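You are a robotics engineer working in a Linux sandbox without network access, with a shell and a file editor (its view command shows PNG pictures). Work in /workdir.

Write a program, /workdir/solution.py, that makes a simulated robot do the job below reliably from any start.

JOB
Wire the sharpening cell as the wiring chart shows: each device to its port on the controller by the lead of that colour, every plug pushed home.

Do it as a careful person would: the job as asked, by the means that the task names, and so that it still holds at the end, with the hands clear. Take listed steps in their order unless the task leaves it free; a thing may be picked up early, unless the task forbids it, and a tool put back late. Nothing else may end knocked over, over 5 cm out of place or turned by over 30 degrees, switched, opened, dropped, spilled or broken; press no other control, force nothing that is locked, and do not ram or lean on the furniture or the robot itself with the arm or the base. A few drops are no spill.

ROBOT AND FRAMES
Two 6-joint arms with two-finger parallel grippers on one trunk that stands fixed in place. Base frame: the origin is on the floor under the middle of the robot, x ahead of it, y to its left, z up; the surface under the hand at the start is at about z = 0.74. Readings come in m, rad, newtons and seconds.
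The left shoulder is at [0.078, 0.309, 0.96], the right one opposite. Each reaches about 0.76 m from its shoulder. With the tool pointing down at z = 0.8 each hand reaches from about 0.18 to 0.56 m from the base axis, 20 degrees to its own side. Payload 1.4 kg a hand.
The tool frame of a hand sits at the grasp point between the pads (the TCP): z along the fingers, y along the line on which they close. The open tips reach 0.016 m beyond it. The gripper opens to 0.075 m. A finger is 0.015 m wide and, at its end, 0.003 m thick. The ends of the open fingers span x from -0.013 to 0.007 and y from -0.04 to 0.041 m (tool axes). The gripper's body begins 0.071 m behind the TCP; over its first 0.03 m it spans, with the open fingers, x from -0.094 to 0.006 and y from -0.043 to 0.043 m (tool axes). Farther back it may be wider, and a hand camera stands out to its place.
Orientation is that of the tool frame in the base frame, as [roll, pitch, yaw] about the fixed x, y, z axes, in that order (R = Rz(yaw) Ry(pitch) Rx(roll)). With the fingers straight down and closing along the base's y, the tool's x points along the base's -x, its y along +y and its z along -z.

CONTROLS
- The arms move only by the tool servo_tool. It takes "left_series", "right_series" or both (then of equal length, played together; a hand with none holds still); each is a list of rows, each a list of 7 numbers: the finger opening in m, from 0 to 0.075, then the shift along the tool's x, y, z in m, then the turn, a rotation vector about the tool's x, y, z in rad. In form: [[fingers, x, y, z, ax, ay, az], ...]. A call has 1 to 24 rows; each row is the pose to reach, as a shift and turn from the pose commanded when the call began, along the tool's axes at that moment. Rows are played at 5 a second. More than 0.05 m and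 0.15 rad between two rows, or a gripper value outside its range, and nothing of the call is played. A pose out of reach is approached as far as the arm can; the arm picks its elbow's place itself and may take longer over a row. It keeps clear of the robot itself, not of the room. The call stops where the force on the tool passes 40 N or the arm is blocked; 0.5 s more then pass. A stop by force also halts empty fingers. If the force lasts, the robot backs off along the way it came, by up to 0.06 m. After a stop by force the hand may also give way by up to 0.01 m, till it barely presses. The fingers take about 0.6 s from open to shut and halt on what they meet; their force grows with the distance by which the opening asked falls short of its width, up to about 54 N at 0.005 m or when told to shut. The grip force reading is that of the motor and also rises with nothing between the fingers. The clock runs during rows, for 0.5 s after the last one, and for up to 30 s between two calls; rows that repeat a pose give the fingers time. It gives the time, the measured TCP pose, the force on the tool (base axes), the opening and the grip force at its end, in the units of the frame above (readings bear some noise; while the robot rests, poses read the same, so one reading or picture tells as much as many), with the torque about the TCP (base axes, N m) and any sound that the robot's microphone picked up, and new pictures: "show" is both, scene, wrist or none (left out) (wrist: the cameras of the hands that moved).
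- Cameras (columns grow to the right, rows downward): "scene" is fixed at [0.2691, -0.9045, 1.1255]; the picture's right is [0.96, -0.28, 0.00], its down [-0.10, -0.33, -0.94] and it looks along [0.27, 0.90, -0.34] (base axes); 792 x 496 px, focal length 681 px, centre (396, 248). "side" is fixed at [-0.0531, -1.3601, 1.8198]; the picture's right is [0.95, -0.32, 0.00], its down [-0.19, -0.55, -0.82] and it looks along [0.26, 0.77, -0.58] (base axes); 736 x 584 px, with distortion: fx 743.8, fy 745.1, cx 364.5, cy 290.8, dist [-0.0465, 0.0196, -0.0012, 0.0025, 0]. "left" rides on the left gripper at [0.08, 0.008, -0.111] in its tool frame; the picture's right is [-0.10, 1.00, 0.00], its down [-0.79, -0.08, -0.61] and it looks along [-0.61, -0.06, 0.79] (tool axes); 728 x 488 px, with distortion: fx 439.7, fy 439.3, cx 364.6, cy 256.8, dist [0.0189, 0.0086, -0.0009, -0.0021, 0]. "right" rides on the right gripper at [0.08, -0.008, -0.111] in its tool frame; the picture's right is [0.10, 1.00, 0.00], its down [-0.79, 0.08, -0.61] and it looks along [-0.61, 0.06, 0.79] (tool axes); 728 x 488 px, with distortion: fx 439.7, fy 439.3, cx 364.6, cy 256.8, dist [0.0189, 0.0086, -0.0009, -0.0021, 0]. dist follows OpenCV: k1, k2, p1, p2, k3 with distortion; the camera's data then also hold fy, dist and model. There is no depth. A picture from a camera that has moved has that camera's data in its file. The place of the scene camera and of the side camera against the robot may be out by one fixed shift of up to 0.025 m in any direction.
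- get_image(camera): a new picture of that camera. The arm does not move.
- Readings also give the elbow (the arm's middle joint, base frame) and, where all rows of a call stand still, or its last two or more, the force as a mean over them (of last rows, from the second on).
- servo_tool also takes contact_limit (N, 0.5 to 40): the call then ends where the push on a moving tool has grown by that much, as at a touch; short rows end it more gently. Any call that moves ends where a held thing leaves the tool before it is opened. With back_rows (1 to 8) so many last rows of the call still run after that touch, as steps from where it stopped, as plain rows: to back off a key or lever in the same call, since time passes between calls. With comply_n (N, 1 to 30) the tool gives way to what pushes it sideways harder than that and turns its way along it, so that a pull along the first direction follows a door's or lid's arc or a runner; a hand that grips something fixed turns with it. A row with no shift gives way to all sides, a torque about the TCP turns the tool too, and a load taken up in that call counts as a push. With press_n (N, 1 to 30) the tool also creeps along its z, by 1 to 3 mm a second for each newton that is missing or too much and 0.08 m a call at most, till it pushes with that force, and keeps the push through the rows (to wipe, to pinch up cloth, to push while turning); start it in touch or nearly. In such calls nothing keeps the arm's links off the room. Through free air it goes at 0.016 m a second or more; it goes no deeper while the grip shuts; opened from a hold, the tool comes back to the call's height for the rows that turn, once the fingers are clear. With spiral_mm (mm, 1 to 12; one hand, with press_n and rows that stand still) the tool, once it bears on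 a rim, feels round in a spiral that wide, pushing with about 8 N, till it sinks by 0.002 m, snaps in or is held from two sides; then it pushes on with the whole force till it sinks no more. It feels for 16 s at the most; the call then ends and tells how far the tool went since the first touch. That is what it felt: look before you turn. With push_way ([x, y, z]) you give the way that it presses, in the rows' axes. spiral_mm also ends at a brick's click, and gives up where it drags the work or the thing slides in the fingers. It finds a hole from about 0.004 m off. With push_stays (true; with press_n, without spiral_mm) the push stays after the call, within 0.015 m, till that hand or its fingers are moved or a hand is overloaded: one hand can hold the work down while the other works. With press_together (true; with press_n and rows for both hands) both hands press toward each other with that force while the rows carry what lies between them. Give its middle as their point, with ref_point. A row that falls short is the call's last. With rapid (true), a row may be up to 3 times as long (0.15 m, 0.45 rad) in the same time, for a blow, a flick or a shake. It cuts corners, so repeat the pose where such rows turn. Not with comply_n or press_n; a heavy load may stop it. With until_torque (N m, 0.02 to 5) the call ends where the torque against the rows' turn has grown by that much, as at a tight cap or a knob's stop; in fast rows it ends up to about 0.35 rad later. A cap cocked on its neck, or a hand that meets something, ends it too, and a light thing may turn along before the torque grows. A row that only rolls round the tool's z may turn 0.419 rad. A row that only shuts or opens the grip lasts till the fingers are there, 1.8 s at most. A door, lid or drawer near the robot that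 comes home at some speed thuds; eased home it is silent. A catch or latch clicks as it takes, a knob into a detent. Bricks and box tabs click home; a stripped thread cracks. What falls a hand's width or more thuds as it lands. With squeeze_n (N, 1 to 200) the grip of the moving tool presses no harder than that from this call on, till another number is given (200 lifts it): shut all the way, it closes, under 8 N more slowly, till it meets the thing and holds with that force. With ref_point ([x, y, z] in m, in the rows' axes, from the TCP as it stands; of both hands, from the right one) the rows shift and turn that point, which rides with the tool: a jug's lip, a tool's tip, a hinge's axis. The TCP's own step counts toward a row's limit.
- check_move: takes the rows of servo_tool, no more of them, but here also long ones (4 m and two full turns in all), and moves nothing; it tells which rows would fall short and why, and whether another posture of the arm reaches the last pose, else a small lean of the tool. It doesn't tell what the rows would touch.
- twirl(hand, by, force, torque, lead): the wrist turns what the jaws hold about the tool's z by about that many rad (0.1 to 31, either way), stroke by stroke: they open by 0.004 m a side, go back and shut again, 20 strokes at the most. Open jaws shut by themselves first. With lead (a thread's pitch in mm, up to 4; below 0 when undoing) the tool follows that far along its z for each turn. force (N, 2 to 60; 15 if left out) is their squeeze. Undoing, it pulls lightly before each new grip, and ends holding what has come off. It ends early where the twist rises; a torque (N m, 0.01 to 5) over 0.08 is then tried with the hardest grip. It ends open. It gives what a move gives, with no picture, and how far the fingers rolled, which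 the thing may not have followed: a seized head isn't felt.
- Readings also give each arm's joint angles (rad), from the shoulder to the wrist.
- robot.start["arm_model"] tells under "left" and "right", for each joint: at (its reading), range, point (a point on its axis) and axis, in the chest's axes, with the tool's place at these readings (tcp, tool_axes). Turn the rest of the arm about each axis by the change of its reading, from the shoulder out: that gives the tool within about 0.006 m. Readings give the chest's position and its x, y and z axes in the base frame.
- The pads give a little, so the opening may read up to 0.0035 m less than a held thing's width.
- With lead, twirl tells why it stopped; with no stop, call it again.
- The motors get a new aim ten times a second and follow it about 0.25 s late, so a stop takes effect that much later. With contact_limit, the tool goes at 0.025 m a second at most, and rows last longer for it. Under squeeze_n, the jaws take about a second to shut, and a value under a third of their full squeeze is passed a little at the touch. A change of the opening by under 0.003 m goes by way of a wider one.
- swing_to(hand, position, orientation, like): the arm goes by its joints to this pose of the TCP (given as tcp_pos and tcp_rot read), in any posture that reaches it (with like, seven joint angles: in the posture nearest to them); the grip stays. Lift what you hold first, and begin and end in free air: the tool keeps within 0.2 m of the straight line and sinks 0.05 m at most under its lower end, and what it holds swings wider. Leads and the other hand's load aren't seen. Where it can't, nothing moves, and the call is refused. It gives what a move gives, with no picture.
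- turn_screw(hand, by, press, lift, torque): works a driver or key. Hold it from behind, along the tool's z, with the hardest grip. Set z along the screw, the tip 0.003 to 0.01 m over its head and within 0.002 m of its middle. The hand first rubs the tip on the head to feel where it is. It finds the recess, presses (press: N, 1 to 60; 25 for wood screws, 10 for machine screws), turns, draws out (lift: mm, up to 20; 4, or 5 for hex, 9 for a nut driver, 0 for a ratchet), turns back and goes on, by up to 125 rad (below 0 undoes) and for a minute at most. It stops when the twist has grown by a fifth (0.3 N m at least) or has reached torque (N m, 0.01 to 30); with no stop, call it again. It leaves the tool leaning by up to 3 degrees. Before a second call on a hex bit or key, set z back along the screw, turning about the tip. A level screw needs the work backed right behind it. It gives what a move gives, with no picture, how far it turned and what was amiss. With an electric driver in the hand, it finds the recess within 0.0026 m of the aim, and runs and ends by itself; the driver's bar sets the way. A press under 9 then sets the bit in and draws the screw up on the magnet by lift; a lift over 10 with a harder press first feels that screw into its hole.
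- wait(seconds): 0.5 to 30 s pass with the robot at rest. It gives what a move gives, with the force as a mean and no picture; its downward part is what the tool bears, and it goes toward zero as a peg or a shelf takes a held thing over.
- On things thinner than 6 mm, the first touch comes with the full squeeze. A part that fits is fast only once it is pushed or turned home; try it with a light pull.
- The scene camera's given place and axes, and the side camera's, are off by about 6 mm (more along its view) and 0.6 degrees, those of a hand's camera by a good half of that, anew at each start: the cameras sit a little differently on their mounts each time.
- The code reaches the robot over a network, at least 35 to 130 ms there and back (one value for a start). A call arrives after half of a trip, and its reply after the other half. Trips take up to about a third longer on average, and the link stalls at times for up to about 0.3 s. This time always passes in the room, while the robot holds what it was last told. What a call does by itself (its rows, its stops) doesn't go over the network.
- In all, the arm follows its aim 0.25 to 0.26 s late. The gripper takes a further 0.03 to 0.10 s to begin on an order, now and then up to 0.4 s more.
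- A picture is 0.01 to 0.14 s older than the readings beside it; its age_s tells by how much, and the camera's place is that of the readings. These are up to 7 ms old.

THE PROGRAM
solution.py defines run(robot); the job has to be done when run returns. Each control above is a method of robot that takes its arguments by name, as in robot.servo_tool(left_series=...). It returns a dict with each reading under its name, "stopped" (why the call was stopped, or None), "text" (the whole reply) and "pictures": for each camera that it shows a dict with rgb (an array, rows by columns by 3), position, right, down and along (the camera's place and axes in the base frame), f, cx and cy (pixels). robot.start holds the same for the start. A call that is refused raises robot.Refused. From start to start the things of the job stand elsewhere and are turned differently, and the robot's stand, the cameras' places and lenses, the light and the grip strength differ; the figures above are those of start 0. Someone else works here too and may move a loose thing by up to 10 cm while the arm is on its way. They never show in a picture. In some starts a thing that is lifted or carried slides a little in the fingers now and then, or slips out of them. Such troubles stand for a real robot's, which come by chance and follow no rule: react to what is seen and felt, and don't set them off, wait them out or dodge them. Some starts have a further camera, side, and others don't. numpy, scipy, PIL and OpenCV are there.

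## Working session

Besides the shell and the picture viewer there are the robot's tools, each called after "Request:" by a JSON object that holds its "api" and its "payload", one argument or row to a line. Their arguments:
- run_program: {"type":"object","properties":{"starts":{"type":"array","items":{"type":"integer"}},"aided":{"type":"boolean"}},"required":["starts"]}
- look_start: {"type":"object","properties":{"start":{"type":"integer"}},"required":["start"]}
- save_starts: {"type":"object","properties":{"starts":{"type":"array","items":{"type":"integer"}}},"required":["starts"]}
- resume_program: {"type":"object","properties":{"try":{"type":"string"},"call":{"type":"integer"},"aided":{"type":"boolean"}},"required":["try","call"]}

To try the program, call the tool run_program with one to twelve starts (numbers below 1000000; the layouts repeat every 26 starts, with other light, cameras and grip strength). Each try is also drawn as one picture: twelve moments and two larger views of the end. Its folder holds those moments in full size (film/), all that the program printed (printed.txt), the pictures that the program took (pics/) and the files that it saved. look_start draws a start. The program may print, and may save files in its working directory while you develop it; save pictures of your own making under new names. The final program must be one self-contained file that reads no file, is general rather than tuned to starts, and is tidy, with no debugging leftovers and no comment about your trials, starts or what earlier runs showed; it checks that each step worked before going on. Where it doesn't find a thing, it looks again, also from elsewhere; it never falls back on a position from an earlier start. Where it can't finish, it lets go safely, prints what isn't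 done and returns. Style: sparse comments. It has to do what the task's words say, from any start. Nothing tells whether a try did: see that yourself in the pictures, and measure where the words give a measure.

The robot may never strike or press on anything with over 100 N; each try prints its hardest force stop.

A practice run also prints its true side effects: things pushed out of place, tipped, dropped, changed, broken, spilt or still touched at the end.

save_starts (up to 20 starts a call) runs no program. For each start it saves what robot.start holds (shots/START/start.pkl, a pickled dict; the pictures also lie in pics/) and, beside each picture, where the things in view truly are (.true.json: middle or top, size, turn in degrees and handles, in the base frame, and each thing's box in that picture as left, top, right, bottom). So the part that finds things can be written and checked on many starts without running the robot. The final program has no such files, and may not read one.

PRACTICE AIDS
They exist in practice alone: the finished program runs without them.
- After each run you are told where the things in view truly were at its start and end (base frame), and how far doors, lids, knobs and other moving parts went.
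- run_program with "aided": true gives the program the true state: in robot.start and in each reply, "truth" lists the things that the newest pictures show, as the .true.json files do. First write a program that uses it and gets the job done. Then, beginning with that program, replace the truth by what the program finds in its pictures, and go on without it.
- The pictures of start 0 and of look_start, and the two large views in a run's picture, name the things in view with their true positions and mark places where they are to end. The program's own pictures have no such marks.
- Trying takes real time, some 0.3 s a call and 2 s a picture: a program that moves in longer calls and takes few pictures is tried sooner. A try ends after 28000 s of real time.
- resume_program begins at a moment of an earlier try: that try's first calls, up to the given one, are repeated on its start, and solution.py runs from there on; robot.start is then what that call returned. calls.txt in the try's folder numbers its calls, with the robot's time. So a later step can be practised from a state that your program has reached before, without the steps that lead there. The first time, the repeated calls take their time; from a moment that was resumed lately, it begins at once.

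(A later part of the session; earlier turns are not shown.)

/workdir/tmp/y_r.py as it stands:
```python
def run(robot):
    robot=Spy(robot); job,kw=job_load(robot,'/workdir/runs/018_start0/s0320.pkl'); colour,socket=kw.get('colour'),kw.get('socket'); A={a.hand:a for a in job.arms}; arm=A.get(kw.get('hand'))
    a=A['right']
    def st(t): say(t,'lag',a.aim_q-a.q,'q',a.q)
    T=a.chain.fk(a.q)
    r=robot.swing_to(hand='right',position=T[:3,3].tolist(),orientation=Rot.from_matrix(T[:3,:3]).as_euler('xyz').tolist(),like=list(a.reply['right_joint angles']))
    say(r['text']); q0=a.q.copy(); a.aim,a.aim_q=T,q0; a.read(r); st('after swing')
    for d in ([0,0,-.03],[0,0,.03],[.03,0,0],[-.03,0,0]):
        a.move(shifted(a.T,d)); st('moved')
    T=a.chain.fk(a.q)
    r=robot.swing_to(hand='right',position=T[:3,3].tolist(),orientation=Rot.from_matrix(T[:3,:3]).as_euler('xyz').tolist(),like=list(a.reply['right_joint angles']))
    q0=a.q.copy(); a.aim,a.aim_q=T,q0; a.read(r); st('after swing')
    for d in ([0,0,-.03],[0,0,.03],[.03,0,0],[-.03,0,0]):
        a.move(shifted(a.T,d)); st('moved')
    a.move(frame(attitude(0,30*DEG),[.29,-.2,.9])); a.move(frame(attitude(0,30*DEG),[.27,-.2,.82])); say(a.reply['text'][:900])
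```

```bash
cd /workdir && cat src/b_vision.py src/c_calib.py
```

```text
TABLE, TOP = 0.74, 0.77
HUES = {'red': (0, 20), 'yellow': (46, 20), 'green': (132, 38), 'blue': (220, 28)}
# Half sizes of the body (thickness, width, length), and the pin's length and half width.
PLUGS = {'red': ((0.0065, 0.0065, 0.015), 0.009, 0.00275), 'yellow': ((0.0065, 0.0065, 0.015), 0.014, 0.00175),
         'green': ((0.0065, 0.0065, 0.015), 0.014, 0.00175), 'blue': ((0.005, 0.0085, 0.014), 0.012, 0.006)}
BEVEL = 0.0015
THIN, FAT = 0.5, 0.6
CORNERS = np.array([[i, j, k] for i in (-1, 1) for j in (-1, 1) for k in (-1, 1)], float)


def disc(size):
    size = int(size) | 1
    return cv2.getStructuringElement(cv2.MORPH_ELLIPSE, (size, size))


def sample(image, uv):
    uv = np.asarray(uv, np.float32).reshape(1, -1, 2)
    return cv2.remap(image, uv[..., 0], uv[..., 1], cv2.INTER_LINEAR, borderMode=cv2.BORDER_REPLICATE)[0]


def segment_distance(p, a, b):
    s = np.clip((p - a) @ (b - a) / ((b - a) @ (b - a) + 1e-12), 0, 1)
    return np.linalg.norm(p - a - s[:, None] * (b - a), axis=1)


class View:
    """An undistorted, white-balanced picture; T is the camera's pose."""

    def __init__(self, picture):
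        self.f = np.array([picture['f'], picture.get('fy', picture['f'])], float)
        self.c = np.array([picture['cx'], picture['cy']], float)
        self.T = frame(squared(np.c_[picture['right'], picture['down'], picture['along']]), picture['position'])
        rgb = np.ascontiguousarray(picture['rgb'])
        self.size = np.array(rgb.shape[1::-1])
        if picture.get('dist') is not None:
            K = np.array([[self.f[0], 0, self.c[0]], [0, self.f[1], self.c[1]], [0, 0, 1]])
            maps = cv2.initUndistortRectifyMap(K, np.array(picture['dist'], float), None, K,
                                               rgb.shape[1::-1], cv2.CV_32FC1)
            rgb = cv2.remap(rgb, *maps, cv2.INTER_CUBIC, borderMode=cv2.BORDER_REPLICATE)
        rgb = cv2.GaussianBlur(rgb.astype(np.float32), (0, 0), 0.6) + 2
        few = rgb[::4, ::4].reshape(-1, 3)
        light = few[few.sum(1) >= np.percentile(few.sum(1), 60)]
        warm = light[:, 0] / light[:, 2]
        self.rgb = rgb / np.median(light[warm >= np.percentile(warm, 40)], axis=0).astype(np.float32)
        self.grey = self.rgb.mean(2)
        self.hue, self.sat, self.val = cv2.split(cv2.cvtColor(self.rgb, cv2.COLOR_RGB2HSV))
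        self.masks = {}

    def pixels(self, points):
        return points[..., :2] / np.maximum(points[..., 2:], 1e-3) * self.f + self.c

    def project(self, points):
        return self.pixels(apply(inv(self.T), points))

    def inside(self, uv, border=0):
        return np.all((uv >= border) & (uv <= self.size - 1 - border), axis=-1)

    def rays(self, uv):
        uv = np.asarray(uv, float)
        return np.concatenate([(uv - self.c) / self.f, np.ones(uv.shape[:-1] + (1,))], -1) @ self.T[:3, :3].T

    def on_level(self, uv, z):
        rays = self.rays(uv)
        return self.T[:3, 3] + rays * (z - self.T[2, 3]) / np.minimum(rays[..., 2:], -1e-3)

    def scale(self, point):
        return self.f[0] / max(apply(inv(self.T), point)[2], 0.02)

    def tint(self, colour):
        """How much of each pixel has that colour, from 0 to 1."""
        if colour not in self.masks:
            hue, span = HUES[colour]
            chroma = self.sat * self.val * (np.abs((self.hue - hue + 180) % 360 - 180) < span)
            strong = chroma * ((self.sat > 0.48) & (chroma > 0.09))
            near = cv2.dilate(strong, disc(5))
            self.masks[colour] = np.where(near > 0, np.minimum(chroma / (near + 1e-6), 1), 0).astype(np.float32)
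        return self.masks[colour]

    def marks(self):
        """Dark marks on the level of the box tops: pixel, place, length, width, fullness and direction."""
        ground = cv2.morphologyEx(self.grey, cv2.MORPH_CLOSE, np.ones((29, 29), np.uint8))
        dark = 1 - self.grey / ground
        mask = (dark > 0.33) & (dark > 0.55 * cv2.dilate(dark, disc(7))) & (ground > 0.25)
        count, labels, stats, _ = cv2.connectedComponentsWithStats(mask.astype(np.uint8))
        found = []
        for i in range(1, count):
            x, y, w, h, area = stats[i]
            if not 5 <= area <= 1500 or not self.inside(np.array([[x, y], [x + w, y + h]]), 2).all():
                continue
            v, u = np.nonzero(labels[y:y + h, x:x + w] == i)
            u, v = u + x, v + y
            if self.sat[v, u].mean() > 0.55 and self.val[v, u].mean() > 0.2:
                continue
            places = self.on_level(np.c_[u, v], TOP)[:, :2]
            weight = np.abs(self.rays(np.c_[u, v])[:, 2]) ** -3
            middle = np.average(places, axis=0, weights=weight * dark[v, u])
            spread, axes = np.linalg.eigh(np.cov(places.T))
            width, length = np.sqrt(12 * np.maximum(spread, 1e-9))
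            patch = weight.sum() * (self.T[2, 3] - TOP) ** 2 / self.f.prod()
            found.append([*self.project([*middle, TOP]), *middle, length, width, patch / (length * width),
                          abs(axes[0, 1])])
        return np.array(found).reshape(-1, 8)


def outline_field(view, colour, centre, reach):
    """Signed distance (px, positive outside) to the colour's outline around a pixel."""
    lo = np.clip(np.floor(centre - reach), 0, view.size - 8).astype(int)
    hi = np.clip(np.ceil(centre + reach), lo + 8, view.size).astype(int)
    zoom = 3
    tint = cv2.resize(view.tint(colour)[lo[1]:hi[1], lo[0]:hi[0]], None, fx=zoom, fy=zoom,
                      interpolation=cv2.INTER_LINEAR)
    mask = (tint > 0.5).astype(np.uint8)
    outside = np.minimum(cv2.distanceTransform(1 - mask, cv2.DIST_L2, 5), 500)
    within = np.minimum(cv2.distanceTransform(mask, cv2.DIST_L2, 5), 500)
    field = cv2.GaussianBlur(np.where(mask, 0.5 - within, outside - 0.5).astype(np.float32) / zoom, (0, 0), 1.5)
    return lambda uv: sample(field, (uv - lo + 0.5) * zoom - 0.5)


def plug_outline(view, colour, C):
    """Points of the body's silhouette edges (plug frame) and their outward normals, for the plug at C in the camera."""
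    half, pin, pin_half = PLUGS[colour]
    corners = CORNERS * (np.array(half) - BEVEL)
    uv = view.pixels(apply(C, corners))
    hull = cv2.convexHull(uv.astype(np.float32), returnPoints=False).ravel()
    scale = view.f[0] / max(C[2, 3], 0.02)
    points, normals = [], []
    for a, b in zip(hull, np.roll(hull, -1)):
        count = int(np.ceil(norm(uv[b] - uv[a]) / scale / 0.0013))
        n = unit([uv[b, 1] - uv[a, 1], uv[a, 0] - uv[b, 0]])
        n *= np.sign(n @ (uv[a] - uv.mean(0)))
        points += [corners[a] + (corners[b] - corners[a]) * (k + 0.5) / count for k in range(count)]
        normals += [n] * count
    points, normals = np.array(points), np.array(normals)
    at = view.pixels(apply(C, points)) + normals * BEVEL * scale
    ends = view.pixels(apply(C, np.outer([-half[2] - 0.012, -half[2], half[2], half[2] + pin], EZ)))
    keep = segment_distance(at, ends[0], ends[1]) > 0.0042 * scale
    if C[:3, 2] @ (C[:3, 3] + C[:3, 2] * half[2]) < 0:
        keep &= segment_distance(at, ends[2], ends[3]) > (pin_half + 0.0006) * scale
    return points[keep], normals[keep]


def fit_plug(views, colour, T0, sigma, cameras=None, loose=0.004):
    """Fits the plug's pose (z toward the pin, y across its width) to its outlines.

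    sigma is the allowed spread of shift and turn along the axes of the frame that T0 is given in;
    the cameras after the first may be out of place by loose, and each outline may be a little fat or thin.
    Returns the pose, the share of the outline that agrees, and the share that is seen to disagree.
    """
    cameras = [inv(c) for c in (cameras or [v.T for v in views])]
    fields = []
    for view, cam in zip(views, cameras):
        p = apply(cam, T0[:3, 3])
        fields.append(outline_field(view, colour, view.pixels(p), 0.045 * view.f[0] / max(p[2], 0.05)))
    sigma = np.r_[sigma, [1e-6] * 3, FAT, ([loose] * 3 + [FAT]) * (len(views) - 1)]
    x = np.zeros(len(sigma))
    agree = disagree = 0.0
    for slack in (0.004, 0.004, 0.003, 0.003, 0.002, 0.002, 0.001, 0.001, 0.0006, 0.0006, 0.0005, 0.0005):
        T = frame(rot(x[3:6]) @ T0[:3, :3], T0[:3, 3] + x[:3])
        H, g, good, bad = np.diag(sigma ** -2.0), x / sigma ** 2, [], []
        for k, (view, cam, field) in enumerate(zip(views, cameras, fields)):
            at = np.r_[:6, 6 + 4 * k:10 + 4 * k]
            C = cam @ shifted(T, x[at[6:9]])
            points, normals = plug_outline(view, colour, C)
            if len(points) < 4:
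                return T, 0.0, 1.0
            P = apply(C, points)
            scale = view.f[0] / np.maximum(P[:, 2], 0.02)
            uv = view.pixels(P) + normals * (BEVEL * scale + x[at[9]] - THIN)[:, None]
            r = field(uv)
            slope = np.c_[field(uv + [1, 0]) - field(uv - [1, 0]), field(uv + [0, 1]) - field(uv - [0, 1])] / 2
            facing = (slope * normals).sum(1)
            hidden = ~view.inside(uv, 1) | ((r > 1.5) & (sample(view.val, uv - normals) < 0.3))
            weight = ~hidden * (facing > 0.3) / (1 + (r / np.maximum(slack * scale, 0.8)) ** 2)
            dP = np.c_[normals, -(normals * P[:, :2]).sum(1) / P[:, 2]] * scale[:, None] @ cam[:3, :3]
            J = np.c_[dP, np.cross(points @ T[:3, :3].T, dP), dP, np.ones(len(r))]
            H[np.ix_(at, at)] += J.T @ (J * weight[:, None])
            g[at] += J.T @ (weight * r)
            close = np.abs(r) < np.maximum(0.0007 * scale, 1.1)
            good.append(close & ~hidden)
            bad.append(~close & ~hidden)
            view.fitted = C
            view.fat, view.res = x[at[9]], (points, normals, r, weight)  #D
        step = np.linalg.solve(H, -g)
        x += step / max(1.0, norm(step[:3]) / 0.008, norm(step[3:6]) / 0.3)
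        agree, disagree = np.concatenate(good).mean(), np.concatenate(bad).mean()
    return frame(rot(x[3:6]) @ T0[:3, :3], T0[:3, 3] + x[:3]), float(agree), float(disagree)


def lying(colour, place, yaw, level=TABLE):
    along = np.array([np.cos(yaw), np.sin(yaw), 0])
    return frame(np.c_[EZ, np.cross(along, EZ), along], [place[0], place[1], level + PLUGS[colour][0][0]])


def fingertips(view, mount):
    """Pixels of the two open fingers' tips, or None where they do not stand out."""
    found = []
    for uv in view.pixels(apply(inv(mount), FINGERTIPS)):
        x, y = np.round(uv).astype(int) - 40
        patch = cv2.resize(view.grey[y:y + 90, x:x + 80], None, fx=4, fy=4, interpolation=cv2.INTER_LINEAR)
        ground, finger = np.median(patch[:60]), np.percentile(patch[-60:], 8)
        if ground < 1.8 * finger:
            return None
        _, labels = cv2.connectedComponents((patch < (ground + finger) / 2).astype(np.uint8))
        v, u = np.nonzero(labels == labels[-20, np.argmin(patch[-20])])
        end = v < v.min() + 12
        if v.min() < 8 or np.ptp(u[end]) > 64:
            return None
        found.append([x + (u[end].mean() + 0.5) / 4 - 0.5, y + v.min() / 4 - 0.5])
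    return np.array(found)


FINGERTIPS = np.array([[0.006, -0.039, 0.0152], [0.006, 0.039, 0.0152]])
# The row of boxes, in its own frame: the origin lies amid the controller's ports, y runs along the sockets.
SOCKETS = {'camera': 0.32, 'sensor': 0.2, 'CAM': 0.105, '1': 0.063, '2': 0.021, '3': -0.021, '4': -0.063,
           'MOTOR': -0.105, 'lamp': -0.2, 'relay': -0.32}
SOCKET_SIZE = {name: (0.0125, 0.005) if name in ('camera', 'CAM') else (0.0052, 0.0052) if name in ('MOTOR', 'relay')
               else (0.0035, 0.0035) for name in SOCKETS}
MARKS = np.array([[0, y, TOP] for y in SOCKETS.values()] + [[0.031, 0.008 * k - 0.06, TOP] for k in range(16)])
MARK_SIZE = np.array(list(SOCKET_SIZE.values()) + [(0.02, 0.0025)] * 16)


def mark_kinds(marks):
    """For each mark of the model, which of the seen marks have its shape."""
    length, width, full = marks[:, 4], marks[:, 5], marks[:, 6]
    L, W = MARK_SIZE[:, :1], MARK_SIZE[:, 1:]
    return ((length > 0.75 * L) & (length < 1.15 * L + 0.0022) & (width > 0.55 * W) & (width < 1.15 * W + 0.0016)
            & (full > 0.8))


def match_marks(marks, places, gate):
    if not len(marks):
        return np.zeros((0, 2), int)
    d = np.linalg.norm(places[:, None, :2] - marks[None, :, 2:4], axis=2) + ~mark_kinds(marks)
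    nearest = d.argmin(1)
    pairs = [(i, j) for i, j in enumerate(nearest) if d[i, j] < gate and d[:, j].argmin() == i]
    return np.array(pairs, int).reshape(-1, 2)


def search_marks(marks, places=None, spread=None):
    """Matches the seen marks to the model by trying pairs of sockets, near the expected places if there are any."""
    best, best_score = np.zeros((0, 2), int), 0.0
    if len(marks) < 2:
        return best
    model, seen = MARKS[:, 0] + 1j * MARKS[:, 1], marks[:, 2] + 1j * marks[:, 3]
    fits = mark_kinds(marks)
    options = np.argwhere(fits[:len(SOCKETS)])
    if places is not None:
        options = [(i, j) for i, j in options if norm(places[i, :2] - marks[j, 2:4]) < spread]
    for i, j in options:
        for k, m in options:
            if not i < k <= i + 4 or j == m:
                continue
            factor = (seen[m] - seen[j]) / (model[k] - model[i])
            if abs(abs(factor) - 1) > 0.12 or abs(np.angle(factor)) > 0.7:
                continue
            guess = seen[j] + factor * (model - model[i])
            pairs = match_marks(marks, np.c_[guess.real, guess.imag], 0.003)
            score = np.sum(np.where(pairs[:, 0] < len(SOCKETS), 1.0, 0.3)
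                           * (1 - np.abs(guess[pairs[:, 0]] - seen[pairs[:, 1]]) / 0.006))
            if score > best_score:
                best, best_score = pairs, score
    return best


class Calibration:
    """Finds the row's place and each arm's errors from the sockets and vents that the hand cameras see.

    Per arm: five terms for each joint (offset, give under weight, play by motion, play by weight, scale),
    then the turn and shift of the camera's mount, and the shift and tilt of the arm's foot.
    """
    MEAN = np.r_[np.zeros(6), 0, 0.001, 0.002, 0.005, 0.002, 0, -0.003, -0.001, -0.001, -0.001, -0.001, -0.001,
                 0, 0, 0, 0.002, 0.003, 0, np.zeros(17)]
    SPREAD = np.r_[0.015, 0.02, 0.02, 0.035, 0.03, 0.035, 1e-5, 0.001, 0.002, 0.006, 0.006, 1e-5, [0.0006] * 6,
                   1e-5, 1e-5, 1e-5, 0.002, 0.002, 1e-5, [0.005] * 6, [0.006] * 3, [0.003] * 3,
                   0.008, 0.004, 0.003, 0.003, 0.002]

    def __init__(self, chains, mounts):
        self.chains, self.mounts = chains, mounts
        self.x = {hand: self.MEAN.copy() for hand in chains}
        self.place = None
        self.sights, self.tips = [], {hand: [] for hand in chains}

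    @property
    def row(self):
        return frame(np.eye(3), [*self.place, 0])

    def socket(self, name):
        return apply(self.row, [0, SOCKETS[name], TOP])

    def terms(self, hand, q, way=0.0):
        chain = self.chains[hand]
        tau = chain.weight_torque(q)
        return np.array([np.ones(6), tau, way * np.ones(6), np.tanh(tau / 0.05), q - chain.square])

    def error(self, hand, terms):
        return (self.x[hand][:30].reshape(5, 6) * terms).sum(0)

    def foot(self, hand):
        x, p = self.x[hand], self.chains[hand].point[0]
        R = rot([x[39], x[40], 0])
        return frame(R, p - R @ p + x[36:39])

    def tool(self, hand, q, way=0.0):
        return self.foot(hand) @ self.chains[hand].fk(q + self.error(hand, self.terms(hand, q, way)))

    def mount(self, hand):
        return self.mounts[hand] @ frame(rot(self.x[hand][30:33]), self.x[hand][33:36])

    def joints(self, hand, T):
        """Motor angles that truly put the tool at T."""
        true = self.chains[hand].ik(inv(self.foot(hand)) @ T)
        if np.isnan(true).any():
            return true
        q = true - self.x[hand][:6]
        return true - self.error(hand, self.terms(hand, q))

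    def locate(self, view):
        view.mount = self.mount(view.hand)
        view.tool = self.tool(view.hand, view.q, view.way)
        view.T = view.tool @ view.mount

    def learn(self, view):
        """Uses the marks in a picture; returns how many were recognised."""
        marks = view.marks()
        known = sum(s[0] == view.hand for s in self.sights)
        if self.place is None:
            pairs = search_marks(marks)
            if np.sum(pairs[:, 0] < len(SOCKETS)) < 4 or len(pairs) < 9:
                return 0
            self.place = np.mean(marks[pairs[:, 1], 2:4] - MARKS[pairs[:, 0], :2], axis=0)
        else:
            places = apply(self.row, MARKS)
            pairs = search_marks(marks, places, 0.06 if known < 1 else 0.018 if known < 3 else 0.01)
            if len(pairs) < (7 if known < 1 else 2):
                pairs = match_marks(marks, places, 0.005 if known >= 3 else 0.0)
                pairs = pairs[pairs[:, 0] < len(SOCKETS)]
        if not len(pairs):
            return 0
        self.sights.append((view.hand, view.q, self.terms(view.hand, view.q, view.way), MARKS[pairs[:, 0]],
                            (marks[pairs[:, 1], :2] - view.c) / view.f))
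        self.solve(6 if known < 3 else 2)
        self.locate(view)
        return len(pairs)

    def learn_tips(self, view):
        """Uses the open fingers' tips to place the camera on the hand."""
        mount = self.mounts[view.hand]
        tips = fingertips(view, mount)
        if tips is None:
            return False
        tips = (tips - view.c) / view.f
        rays = np.c_[tips, np.ones(2)] @ mount[:3, :3].T
        depths = np.linalg.lstsq(np.c_[-rays[0], rays[1]], FINGERTIPS[1] - FINGERTIPS[0], rcond=None)[0]
        off = mount[:3, 3] + rays * depths[:, None] - FINGERTIPS
        if norm(off[1] - off[0]) > 0.001 or norm(off[0]) > 0.013:
            return False
        self.tips[view.hand].append(tips)
        return True

    @staticmethod
    def residual(P, seen):
        """Image residual of points in the camera frame, with its slopes by the points and by the mount."""
        slope = np.zeros((len(P), 2, 3))
        slope[:, 0, 0] = slope[:, 1, 1] = 1 / P[:, 2]
        slope[:, :, 2] = -P[:, :2] / P[:, 2:] ** 2
        by_mount = np.concatenate([np.cross(slope, P[:, None]), -slope], 2)
        return (P[:, :2] / P[:, 2:] - seen).ravel(), slope, by_mount.reshape(-1, 6)

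    def solve(self, rounds):
        hands, n = list(self.chains), len(self.MEAN)
        spread = np.r_[self.SPREAD, self.SPREAD, 1.0, 1.0]
        for _ in range(rounds):
            H = np.diag(spread ** -2.0)
            g = np.r_[self.x[hands[0]] - self.MEAN, self.x[hands[1]] - self.MEAN, 0, 0] / spread ** 2
            self.misfit = []
            poses = {hand: (self.foot(hand), self.mount(hand)) for hand in hands}
            for hand, q, terms, model, seen in self.sights:
                foot, mount = poses[hand]
                T, points, axes = self.chains[hand].links(q + self.error(hand, terms))
                points, axes = apply(foot, points[[0, 1, 2, 3, 4, 5, 0, 0]]), np.r_[axes @ foot[:3, :3].T, [EX, EY]]
                cam, P = foot @ T @ mount, apply(self.row, model)
                r, slope, by_mount = self.residual(apply(inv(cam), P), seen)
                slope = slope @ cam[:3, :3].T
                by_axis = -np.einsum('nak,njk->naj', slope, np.cross(axes, P[:, None] - points)).reshape(-1, 8)
                slope = slope.reshape(-1, 3)
                J = np.c_[np.tile(by_axis[:, :6], 5) * terms.ravel(), by_mount, -slope, by_axis[:, 6:], slope[:, :2]]
                # The marks of one picture share that posture's own small joint errors.
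                shared = by_axis[:, :6] * 0.0012
                noise = np.full(len(r), 0.001 ** 2)
                for _ in range(2):
                    W = np.linalg.inv(np.diag(noise) + shared @ shared.T)
                    noise = 0.001 ** 2 * (1 + np.abs(noise * (W @ r)) / 0.002)
                W /= 1 + np.sqrt(r @ W @ r / len(r)) / 4
                at = np.r_[np.arange(n) + n * hands.index(hand), 2 * n, 2 * n + 1]
                H[np.ix_(at, at)] += J.T @ W @ J
                g[at] += J.T @ W @ r
                self.misfit.append(r)
            for k, hand in enumerate(hands):
                if self.tips[hand]:
                    r, _, J = self.residual(apply(inv(poses[hand][1]), FINGERTIPS), np.median(self.tips[hand], axis=0))
                    at = n * k + np.arange(30, 36)
                    H[np.ix_(at, at)] += J.T @ J / 0.0012 ** 2
                    g[at] += J.T @ r / 0.0012 ** 2
            step = np.linalg.solve(H, -g)
            for k, hand in enumerate(hands):
                self.x[hand] = self.x[hand] + step[n * k:n * k + n]
            self.place = self.place + step[-2:]
```

```bash
cd /workdir && cat src/f_plan.py src/g_find.py src/x_dev.py r.py build.py
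```

```text
FRONT, REAR = 0.003, 0.0095
SPREAD = 0.012


def grid(*axes):
    return [a.ravel() for a in np.meshgrid(*axes, indexing='ij')]


def short(value, want):
    return np.maximum(1 - value / want, 0) ** 2


def width_in(colour, H):
    return 2 * float(np.abs(H[1, :2]) @ PLUGS[colour][0][:2])


def strain(arm, T, opening):
    """How awkward it is for an arm to work at each pose, by its joints' limits and the things around."""
    q = arm.postures(T)
    margin = arm.chain.margin(q)
    cost = np.full(len(T), np.inf)
    ok = margin > 0.04
    balls = hand_balls(arm.side, opening)
    want = np.clip(0.004 + 0.15 * (0.016 - balls[:, 2]), 0, 0.018)
    balls = placed(T[ok], balls)
    free = (np.minimum(arm.room.clearance(balls), balls[..., 2] - balls[..., 3] - TABLE) / want)[:, 12:].min(1)
    cost[ok] = np.where(free > 0.2, 6 * short(free, 1) + 3 * short(margin[ok], 0.25), np.inf)
    return cost, q


def seated(arm, socket, colour, yaw):
    return frame(turns(EZ, yaw) @ DOWN, arm.cal.socket(socket) + [0, 0, PLUGS[colour][0][2]])


def insertion(arm, socket, colour, grips):
    """The best of some grips for putting a plug in a socket: its cost, the grip and the plug's pose when home."""
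    k, yaw = grid(np.arange(len(grips)), np.array([-90, 90] if colour == 'blue' else range(0, 360, 10)) * DEG)
    P, H = seated(arm, socket, colour, yaw), grips[k]
    T = P @ inv(H)
    cost, q = strain(arm, T, 0.028)
    cost += 3 * short(arm.chain.margin(arm.postures(shifted(T, 0.03 * EZ))), 0.1)
    phi = np.arctan2(H[:, 0, 2], H[:, 2, 2])
    cost += ((phi - 28 * DEG) / 0.35) ** 2 + 0.5 * np.nan_to_num(q[:, 4] - np.pi / 2) ** 2 + 0.3 * (1 + T[:, 0, 0])
    best = cost.argmin()
    return cost[best], H[best], P[best]


def rear_grips(colour, phis=range(10, 46, 5), psis=(0, 90), depths=(REAR,)):
    phi, psi, depth = grid(np.array(phis) * DEG, np.array(psis) * DEG, depths)
    return held(phi, psi, depth - PLUGS[colour][0][2])


def picking(arm, P, colour, front):
    """The best way for an arm to take a lying plug by its front or its rear: cost, tool pose and grip."""
    half = PLUGS[colour][0]
    phi, psi, tilt = grid(np.r_[-110:-35:5, 70:141:5] * DEG, np.arange(4) * np.pi / 2, np.arange(-2, 3) * 7 * DEG)
    s = half[2] - FRONT if front else 0.005 - half[2]
    T = P @ inv(held(phi, psi + tilt, s))
    keep = (T[:, 2, 2] < -0.55) & (np.abs(T[:, 2, 1]) < 0.4)
    T, phi, psi, tilt = T[keep], phi[keep], psi[keep], tilt[keep]
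    tips = np.array([[x, y * (half[1] + 0.006), 0.016] for x in (-0.003, 0.006) for y in (-1, 1)])
    low = apply(T, tips)[..., 2].min(1) - arm.room.level(P[:3, 3])
    T = shifted(T, np.outer(np.maximum(-low, 0), EZ))
    cost, q = strain(arm, T, 2 * half[1] + 0.012)
    cost += 3 * short(arm.chain.margin(arm.postures(shifted(T, 0.03 * EZ))), 0.1)
    lean = np.where(phi > 0, phi - np.pi / 2, phi + np.pi / 2)
    cost += (tilt / 0.17) ** 2 + ((lean - 20 * DEG) / 0.6) ** 2
    if front:
        cost += np.where(phi > 0, np.maximum(115 * DEG - phi, 0), np.maximum(phi + 75 * DEG, 0) * 2.5) ** 2 / 0.22 ** 2
    best = cost.argmin()
    return cost[best], T[best], held(phi[best], psi[best], s)


def crowding(giver, H, taker, grips, colour):
    """For each grip of the taker: how tight it is between the two hands while the plug changes hands."""
    cost = []
    for G in grips:
        worst = np.inf
        for open_giver, back_giver, open_taker, back_taker in ((0, 0, 0, 0), (0, 0, 0.5, 0), (0, 0, 1, 0), (0, 0, 1, 0.01),
                                                               (0, 0, 1, 0.025), (1, 0, 0, 0), (1, 0.012, 0, 0)):
            a = hand_balls(giver.side, width_in(colour, H) + open_giver * SPREAD, True)
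            b = hand_balls(taker.side, width_in(colour, G) + open_taker * SPREAD, True)
            want = 0.004 + 0.07 * (0.032 - a[:, 2, None] - b[:, 2])
            worst = min(worst, (gaps(placed(backed(np.eye(4), back_giver), a),
                                     placed(backed(H @ inv(G), back_taker), b)) / want).min())
        cost.append(8 * short(worst, 1) if worst > 0.1 else np.inf)
    return np.array(cost)


def meeting(giver, taker, grips, costs, spot, anchor):
    """Where two hands best meet to pass a plug: the cost, the plug's pose and the taker's grip.

    spot is where the plug had best be; anchor is a point that its cable passes, 0.3 m from the plug.
    """
    rng = np.random.default_rng(0)
    usable = np.flatnonzero(np.isfinite(costs))
    if not len(usable):
        return np.inf, None, None
    k = rng.choice(usable, 12000)
    P = frame(Rot.random(len(k), random_state=rng).as_matrix(),
              rng.uniform([0.33, -0.2, 0.89], [0.52, 0.2, 0.97], (len(k), 3)))
    for spread in (0.25, 0.12, 0.06, 0):
        poses = P @ inv(giver.plug), P @ inv(grips[k])
        margin = np.min([arm.chain.margin(arm.postures(backed(T, back)))
                         for arm, T in zip((giver, taker), poses) for back in (0, 0.05)], axis=0)
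        ok = np.flatnonzero(margin > 0.06)[:1500]
        if not len(ok):
            return np.inf, None, None
        P, k, margin, poses = P[ok], k[ok], margin[ok], [T[ok] for T in poses]
        a, b = (arm.lumps(arm.postures(T))[1] for arm, T in zip((giver, taker), poses))
        both = np.concatenate([a, b], 1)
        d = gaps(a, b)
        free = np.minimum(giver.room.clearance(both).min(1), np.minimum(d[:, 6:].min((1, 2)), d[..., 6:].min((1, 2))))
        tail = apply(P, [0, 0, -0.06])
        bend = (anchor - tail) / np.linalg.norm(anchor - tail, axis=1, keepdims=True)
        cost = (costs[k] + 4 * short(margin, 0.35) + 8 * short(free, 0.05) + np.where(free < 0.015, np.inf, 0)
                + 3 * short((both[..., 2] - both[..., 3]).min(1) - TOP, 0.13)
                + ((P[:, :3, 3] - spot) ** 2).sum(1) / 0.12 ** 2
                + np.maximum(np.linalg.norm(anchor - tail, axis=1) - 0.2, 0) ** 2 / 0.05 ** 2
                + 0.5 * (1 + (bend * P[:, :3, 2]).sum(1)) + 0.5 * (1 + ((bend - 0.5 * EZ) * poses[1][:, :3, 0]).sum(1)))
        best = np.argsort(cost)[:30]
        if spread:
            again = np.tile(best, 30)
            noise = rng.normal(size=(len(again), 6)) * spread * (np.arange(len(again)) >= len(best))[:, None]
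            P = frame(Rot.from_rotvec(noise[:, :3]).as_matrix() @ P[again, :3, :3], P[again, :3, 3] + 0.1 * noise[:, 3:])
            k = k[again]
    return cost[best[0]], P[best[0]], grips[k[best[0]]]


def viewpoint(arm, target, distance, shun=()):
    """A pose from which the hand camera sees a place clear of the fingers, from another side than those in shun."""
    yaw, lean, side = grid(np.arange(-90, 91, 15) * DEG, np.arange(-15, 46, 7.5) * DEG, np.arange(-2, 3) * 12 * DEG)
    mount, R = arm.cal.mount(arm.hand), attitude(yaw, lean, side)
    ray = R @ mount[:3, :3] @ unit([0, -0.27, 1])
    T = frame(R, target - distance * ray - R @ mount[:3, 3])
    T = shifted(T, -ray * (np.maximum(0.89 - T[:, 2, 3], 0) / np.maximum(-ray[:, 2], 0.3))[:, None])
    q = arm.postures(T)
    margin = arm.chain.margin(q)
    cost = np.where(margin > 0.05, 4 * (1 + ray[:, 2]) + short(margin, 0.25) + 0.3 * side ** 2 + 0.1 * yaw ** 2, np.inf)
    for other in shun:
        cost += 2 * short(np.linalg.norm(ray - other, axis=1), 0.6)
    ok = np.isfinite(cost)
    if ok.any():
        sight = target - np.linspace(0.025, 0.2, 8)[:, None] * ray[ok, None]
        cost[ok] += np.where(arm.clearance(q[ok]) > 0.02, 0, np.inf)
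        cost[ok] += 2 * short(np.maximum(arm.room.clearance(np.insert(sight, 3, 0, axis=2)).min(1), 0), 0.02)
    best = cost.argmin()
    return cost[best], T[best], ray[best]
LAMP = np.array([[0.058 + 0.023 * np.cos(a), -0.2 + 0.023 * np.sin(a), z]
                 for a in np.arange(12) * np.pi / 6 for z in (0.785, 0.872)])


def cable_at_rear(view, colour, C):
    """How much more of the colour continues behind a plug's body than ahead of it, from -1 to 1."""
    half = PLUGS[colour][0]
    tint = cv2.dilate(view.tint(colour), disc(3))
    outline = cv2.convexHull(view.pixels(apply(C, CORNERS * half)).astype(np.float32))
    seen = []
    for way in (-1, 1):
        uv = view.pixels(apply(C, np.outer(way * (half[2] + np.arange(0.002, 0.02, 0.0015)), EZ)))
        uv = uv[[cv2.pointPolygonTest(outline, (float(u), float(v)), True) < -2 for u, v in uv]][:6]
        seen.append(sample(tint, uv).mean() if len(uv) else 0.0)
    return float(seen[0] - seen[1])


def fit_lying(view, colour, P):
    """Fits a plug that lies near the pose P; returns its pose and how well it fits."""
    flat = frame(np.eye(3), [0, 0, 0])
    P, agree, disagree = fit_plug([view], colour, flat @ P, [0.01, 0.01, 0.0015, 0.03, 0.03, 0.4])
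    return P, agree - 0.6 * disagree


def find_plugs(view, colour, room):
    """The loose plugs of a colour in a picture, the best seen first."""
    mask = (view.tint(colour) > 0.5).astype(np.uint8)
    sockets = [CORNERS * [0.011, 0.011, 0.019] + [0, SOCKETS[name], TOP + 0.019] for name in room.plugged]
    for body in [LAMP] + sockets:
        points = apply(inv(view.T) @ room.cal.row, body)
        if points[:, 2].min() > 0.02:
            cv2.fillConvexPoly(mask, cv2.convexHull(np.round(view.pixels(points)).astype(np.int32)), 0)
    depth = cv2.distanceTransform(mask, cv2.DIST_L2, 5)
    v, u = np.nonzero(mask)
    places = view.on_level(np.c_[u, v], TABLE + 0.006)
    thick = np.zeros(mask.shape, np.float32)
    thick[v, u] = (depth[v, u] - 0.5) * apply(inv(view.T), places)[:, 2] / view.f[0] * (places[:, 0] < 0.85)
    count, labels = cv2.connectedComponents((thick > 0.0036).astype(np.uint8))
    found = []
    for i in range(1, count):
        v, u = np.nonzero(labels == i)
        if len(u) < 8 or not 0.0044 < thick[v, u].max() < 0.016:
            continue
        for level in (TABLE, TOP):
            core = view.on_level(np.c_[u, v], level + 0.006)[:, :2]
            middle = np.average(core, axis=0, weights=thick[v, u] - 0.0035)
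            if level == TOP and room.level(middle) != TOP:
                continue
            along = np.linalg.eigh(np.cov(core.T))[1][:, 1]
            for yaw in np.arctan2(along[1], along[0]) + np.array([0, np.pi]):
                P, score = fit_lying(view, colour, lying(colour, middle, yaw, level))
                rear = cable_at_rear(view, colour, view.fitted)
                if score > 0.25 and rear > 0.15:
                    found.append((score + 0.3 * rear, P))
    found.sort(key=lambda item: -item[0])
    return [(score, P) for k, (score, P) in enumerate(found)
            if all(norm(view.project(P[:3, 3]) - view.project(Q[:3, 3])) > 0.011 * view.scale(P[:3, 3])
                   for _, Q in found[:k])]
import pickle, time
np.set_printoptions(precision=3,suppress=True,linewidth=200)
NUM=[0]; LOG=[]
def show(v): return (255*np.clip(v.rgb*.75,0,1)**.8).astype(np.uint8)
def fmt(a):
    if isinstance(a,(float,np.floating)): return '%.4g'%a if abs(a)<.1 else '%.2f'%a
    if isinstance(a,np.ndarray) and a.dtype.kind=='f': return '('+' '.join(('%.3f' if np.abs(a).max()<1.001 else '%.1f')%x for x in a.ravel())+')'
    return str(a)
def say(*a):
    t=CALLS[0] if 'CALLS' in globals() else 0
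    with open('log.txt','a') as f: f.write('%4d '%t+' '.join(fmt(x) for x in a)+'\n')
def gripinfo(H):
    phi,s=grip_of(H); R=turns(-EY,phi)@H[:3,:3]; off=(PAD-H[:3,3])@np.cross(EY,H[:3,2])
    return '[phi %.1f psi %.0f s %.1f off %.1f y %.1f]'%(phi/DEG,np.arctan2(R[1,0],R[0,0])/DEG,s*1e3,off*1e3,H[1,3]*1e3)
def draw_plug(im,v,colour,C,col=(255,0,255)):
    half,pin,_=PLUGS[colour]
    p,n=plug_outline(v,colour,C); P=apply(C,p); uv=v.pixels(P)+n*(BEVEL*v.f[0]/P[:,2])[:,None]
    for u in np.vstack([uv,v.pixels(apply(C,[[0,0,half[2]+pin]]))]):
        if v.inside(u,1): im[int(round(u[1])),int(round(u[0]))]=col
    return im
def crop(im,u,r=90,k=2):
    return cv2.resize(cv2.getRectSubPix(im,(2*r,2*r),(float(round(u[0]))+.5,float(round(u[1]))+.5)),None,fx=k,fy=k,interpolation=cv2.INTER_NEAREST)
def put(n,im): cv2.imwrite(n+'.jpg',im[...,::-1],[1,93])
def dump(tag,views,colour,Cs=None,marks=()):
    n='d%04d_%s'%(CALLS[0],tag)
    with open('views.pkl','ab') as f: pickle.dump((tag,colour,Cs,[{k:getattr(v,k,None) for k in ('call','hand','T','tool','mount','fitted','q','way')} for v in (views if isinstance(views,list) else [views])]),f)
    if Cs is not None:
        im=show(views)
        for C in Cs:
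            try: draw_plug(im,views,colour,C)
            except Exception: pass
        return put(n,im)
    o=[]
    for v in views if isinstance(views,list) else [views]:
        im=show(v)
        try:
            draw_plug(im,v,colour,v.fitted)
            for m in marks:
                u=np.round(v.project(m)).astype(int)
                if v.inside(u,1): im[u[1],u[0]]=(0,255,255)
            o.append(crop(im,np.clip(v.pixels(v.fitted[:3,3]),90,v.size-90)))
        except Exception: o.append(cv2.resize(im,(360,360)))
    put(n,np.hstack(o))
VERBOSE=[0]; TRUTH=[None]; CALLS=[0]
def truthof(view,P,colour):
    T=TRUTH[0]
    if not T: return ''
    T=[t for t in (T['things'] if isinstance(T,dict) else T) if t['name']==colour+' plug']
    if not T: return ''
    half,pin,_=PLUGS[colour]; c=apply(P,[0,0,pin/2-.0035])
    t=min(T,key=lambda t:norm(t['centre']-c))
    return 'TRUE %s tilt %s yaw %s'%(fmt((c-t['centre'])*1e3),t.get('tilt'),t.get('yaw'))
class Spy:
    def __init__(s,robot): s.r=robot; s.start=robot.start; s.Refused=robot.Refused
    def __getattr__(s,n):
        def f(**k):
            r=getattr(s.r,n)(**k); CALLS[0]+=1
            if r.get('truth'): TRUTH[0]=r['truth']
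            ex={a:b for a,b in r.items() if 'out of reach' in a or 'sound' in a or 'heard' in a or 'micro' in a}
            if ex or r.get('stopped'): say('   !',n,r.get('stopped'),ex)
            return r
        return f
def job_save(job,name=None,**kw):
    rs=[a.robot for a in job.arms]
    for a in job.arms: a.robot=None; a.reply={k:v for k,v in a.reply.items() if k!='pictures'}
    d=lambda o:{k:v for k,v in o.__dict__.items()}
    S=dict(cal={k:v for k,v in d(job.cal).items() if k!='chains'},chains={h:d(c) for h,c in job.cal.chains.items()},room={k:v for k,v in d(job.room).items() if k!='cal'},
        arms=[{k:v for k,v in d(a).items() if k not in('chain','cal','room','other')} for a in job.arms],job={k:v for k,v in d(job).items() if k not in('cal','room','arms','robot')},calls=CALLS[0],kw=kw)
    pickle.dump(S,open(name or 's%04d.pkl'%CALLS[0],'wb'))
    for a,r in zip(job.arms,rs): a.robot=r
def job_load(robot,name):
    S=pickle.load(open(name,'rb'))
    def mk(C,d): o=C.__new__(C); o.__dict__.update(d); return o
    job=mk(Job,S['job']); job.robot=robot; job.cal=mk(Calibration,S['cal']); job.cal.chains={h:mk(Chain,c) for h,c in S['chains'].items()}
    job.room=mk(Room,S['room']); job.room.cal=job.cal; job.arms=[mk(Arm,a) for a in S['arms']]
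    for a,b in zip(job.arms,job.arms[::-1]): a.robot,a.chain,a.cal,a.room,a.other=robot,job.cal.chains[a.hand],job.cal,job.room,b
    CALLS[0]=S['calls']; return job,S['kw']
import sys,glob,os
# r.py RUN CALL [python statements]  : build a solution that resumes from the saved state
run,call=sys.argv[1],int(sys.argv[2])
body=sys.argv[3] if len(sys.argv)>3 else "job.wire()"
f='/workdir/runs/%s/s%04d.pkl'%(run,call)
assert os.path.exists(f),sorted(os.path.basename(x) for x in glob.glob('/workdir/runs/%s/s0*.pkl'%run))
open('/workdir/tmp/y_r.py','w').write('''def run(robot):
    robot=Spy(robot); job,kw=job_load(robot,%r); colour,socket=kw.get('colour'),kw.get('socket'); A={a.hand:a for a in job.arms}; arm=A.get(kw.get('hand'))
    %s
'''%(f,body.replace('\\n','\n    ')))
os.system('cd /workdir; python3 build.py tmp/y_r.py')
import sys,glob,re
final='--final' in sys.argv
files=[a for a in sys.argv[1:] if a[0]!='-']
files=sorted(glob.glob('/workdir/src/[a-w]_*.py'))+([] if final else ['/workdir/src/x_dev.py'])+files
s='\n\n'.join(open(f).read().rstrip('\n')+'\n' for f in files)
if final: s=''.join(l for l in s.splitlines(True) if not l.rstrip().endswith('#D'))
open('/workdir/solution.py','w').write(s)
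```

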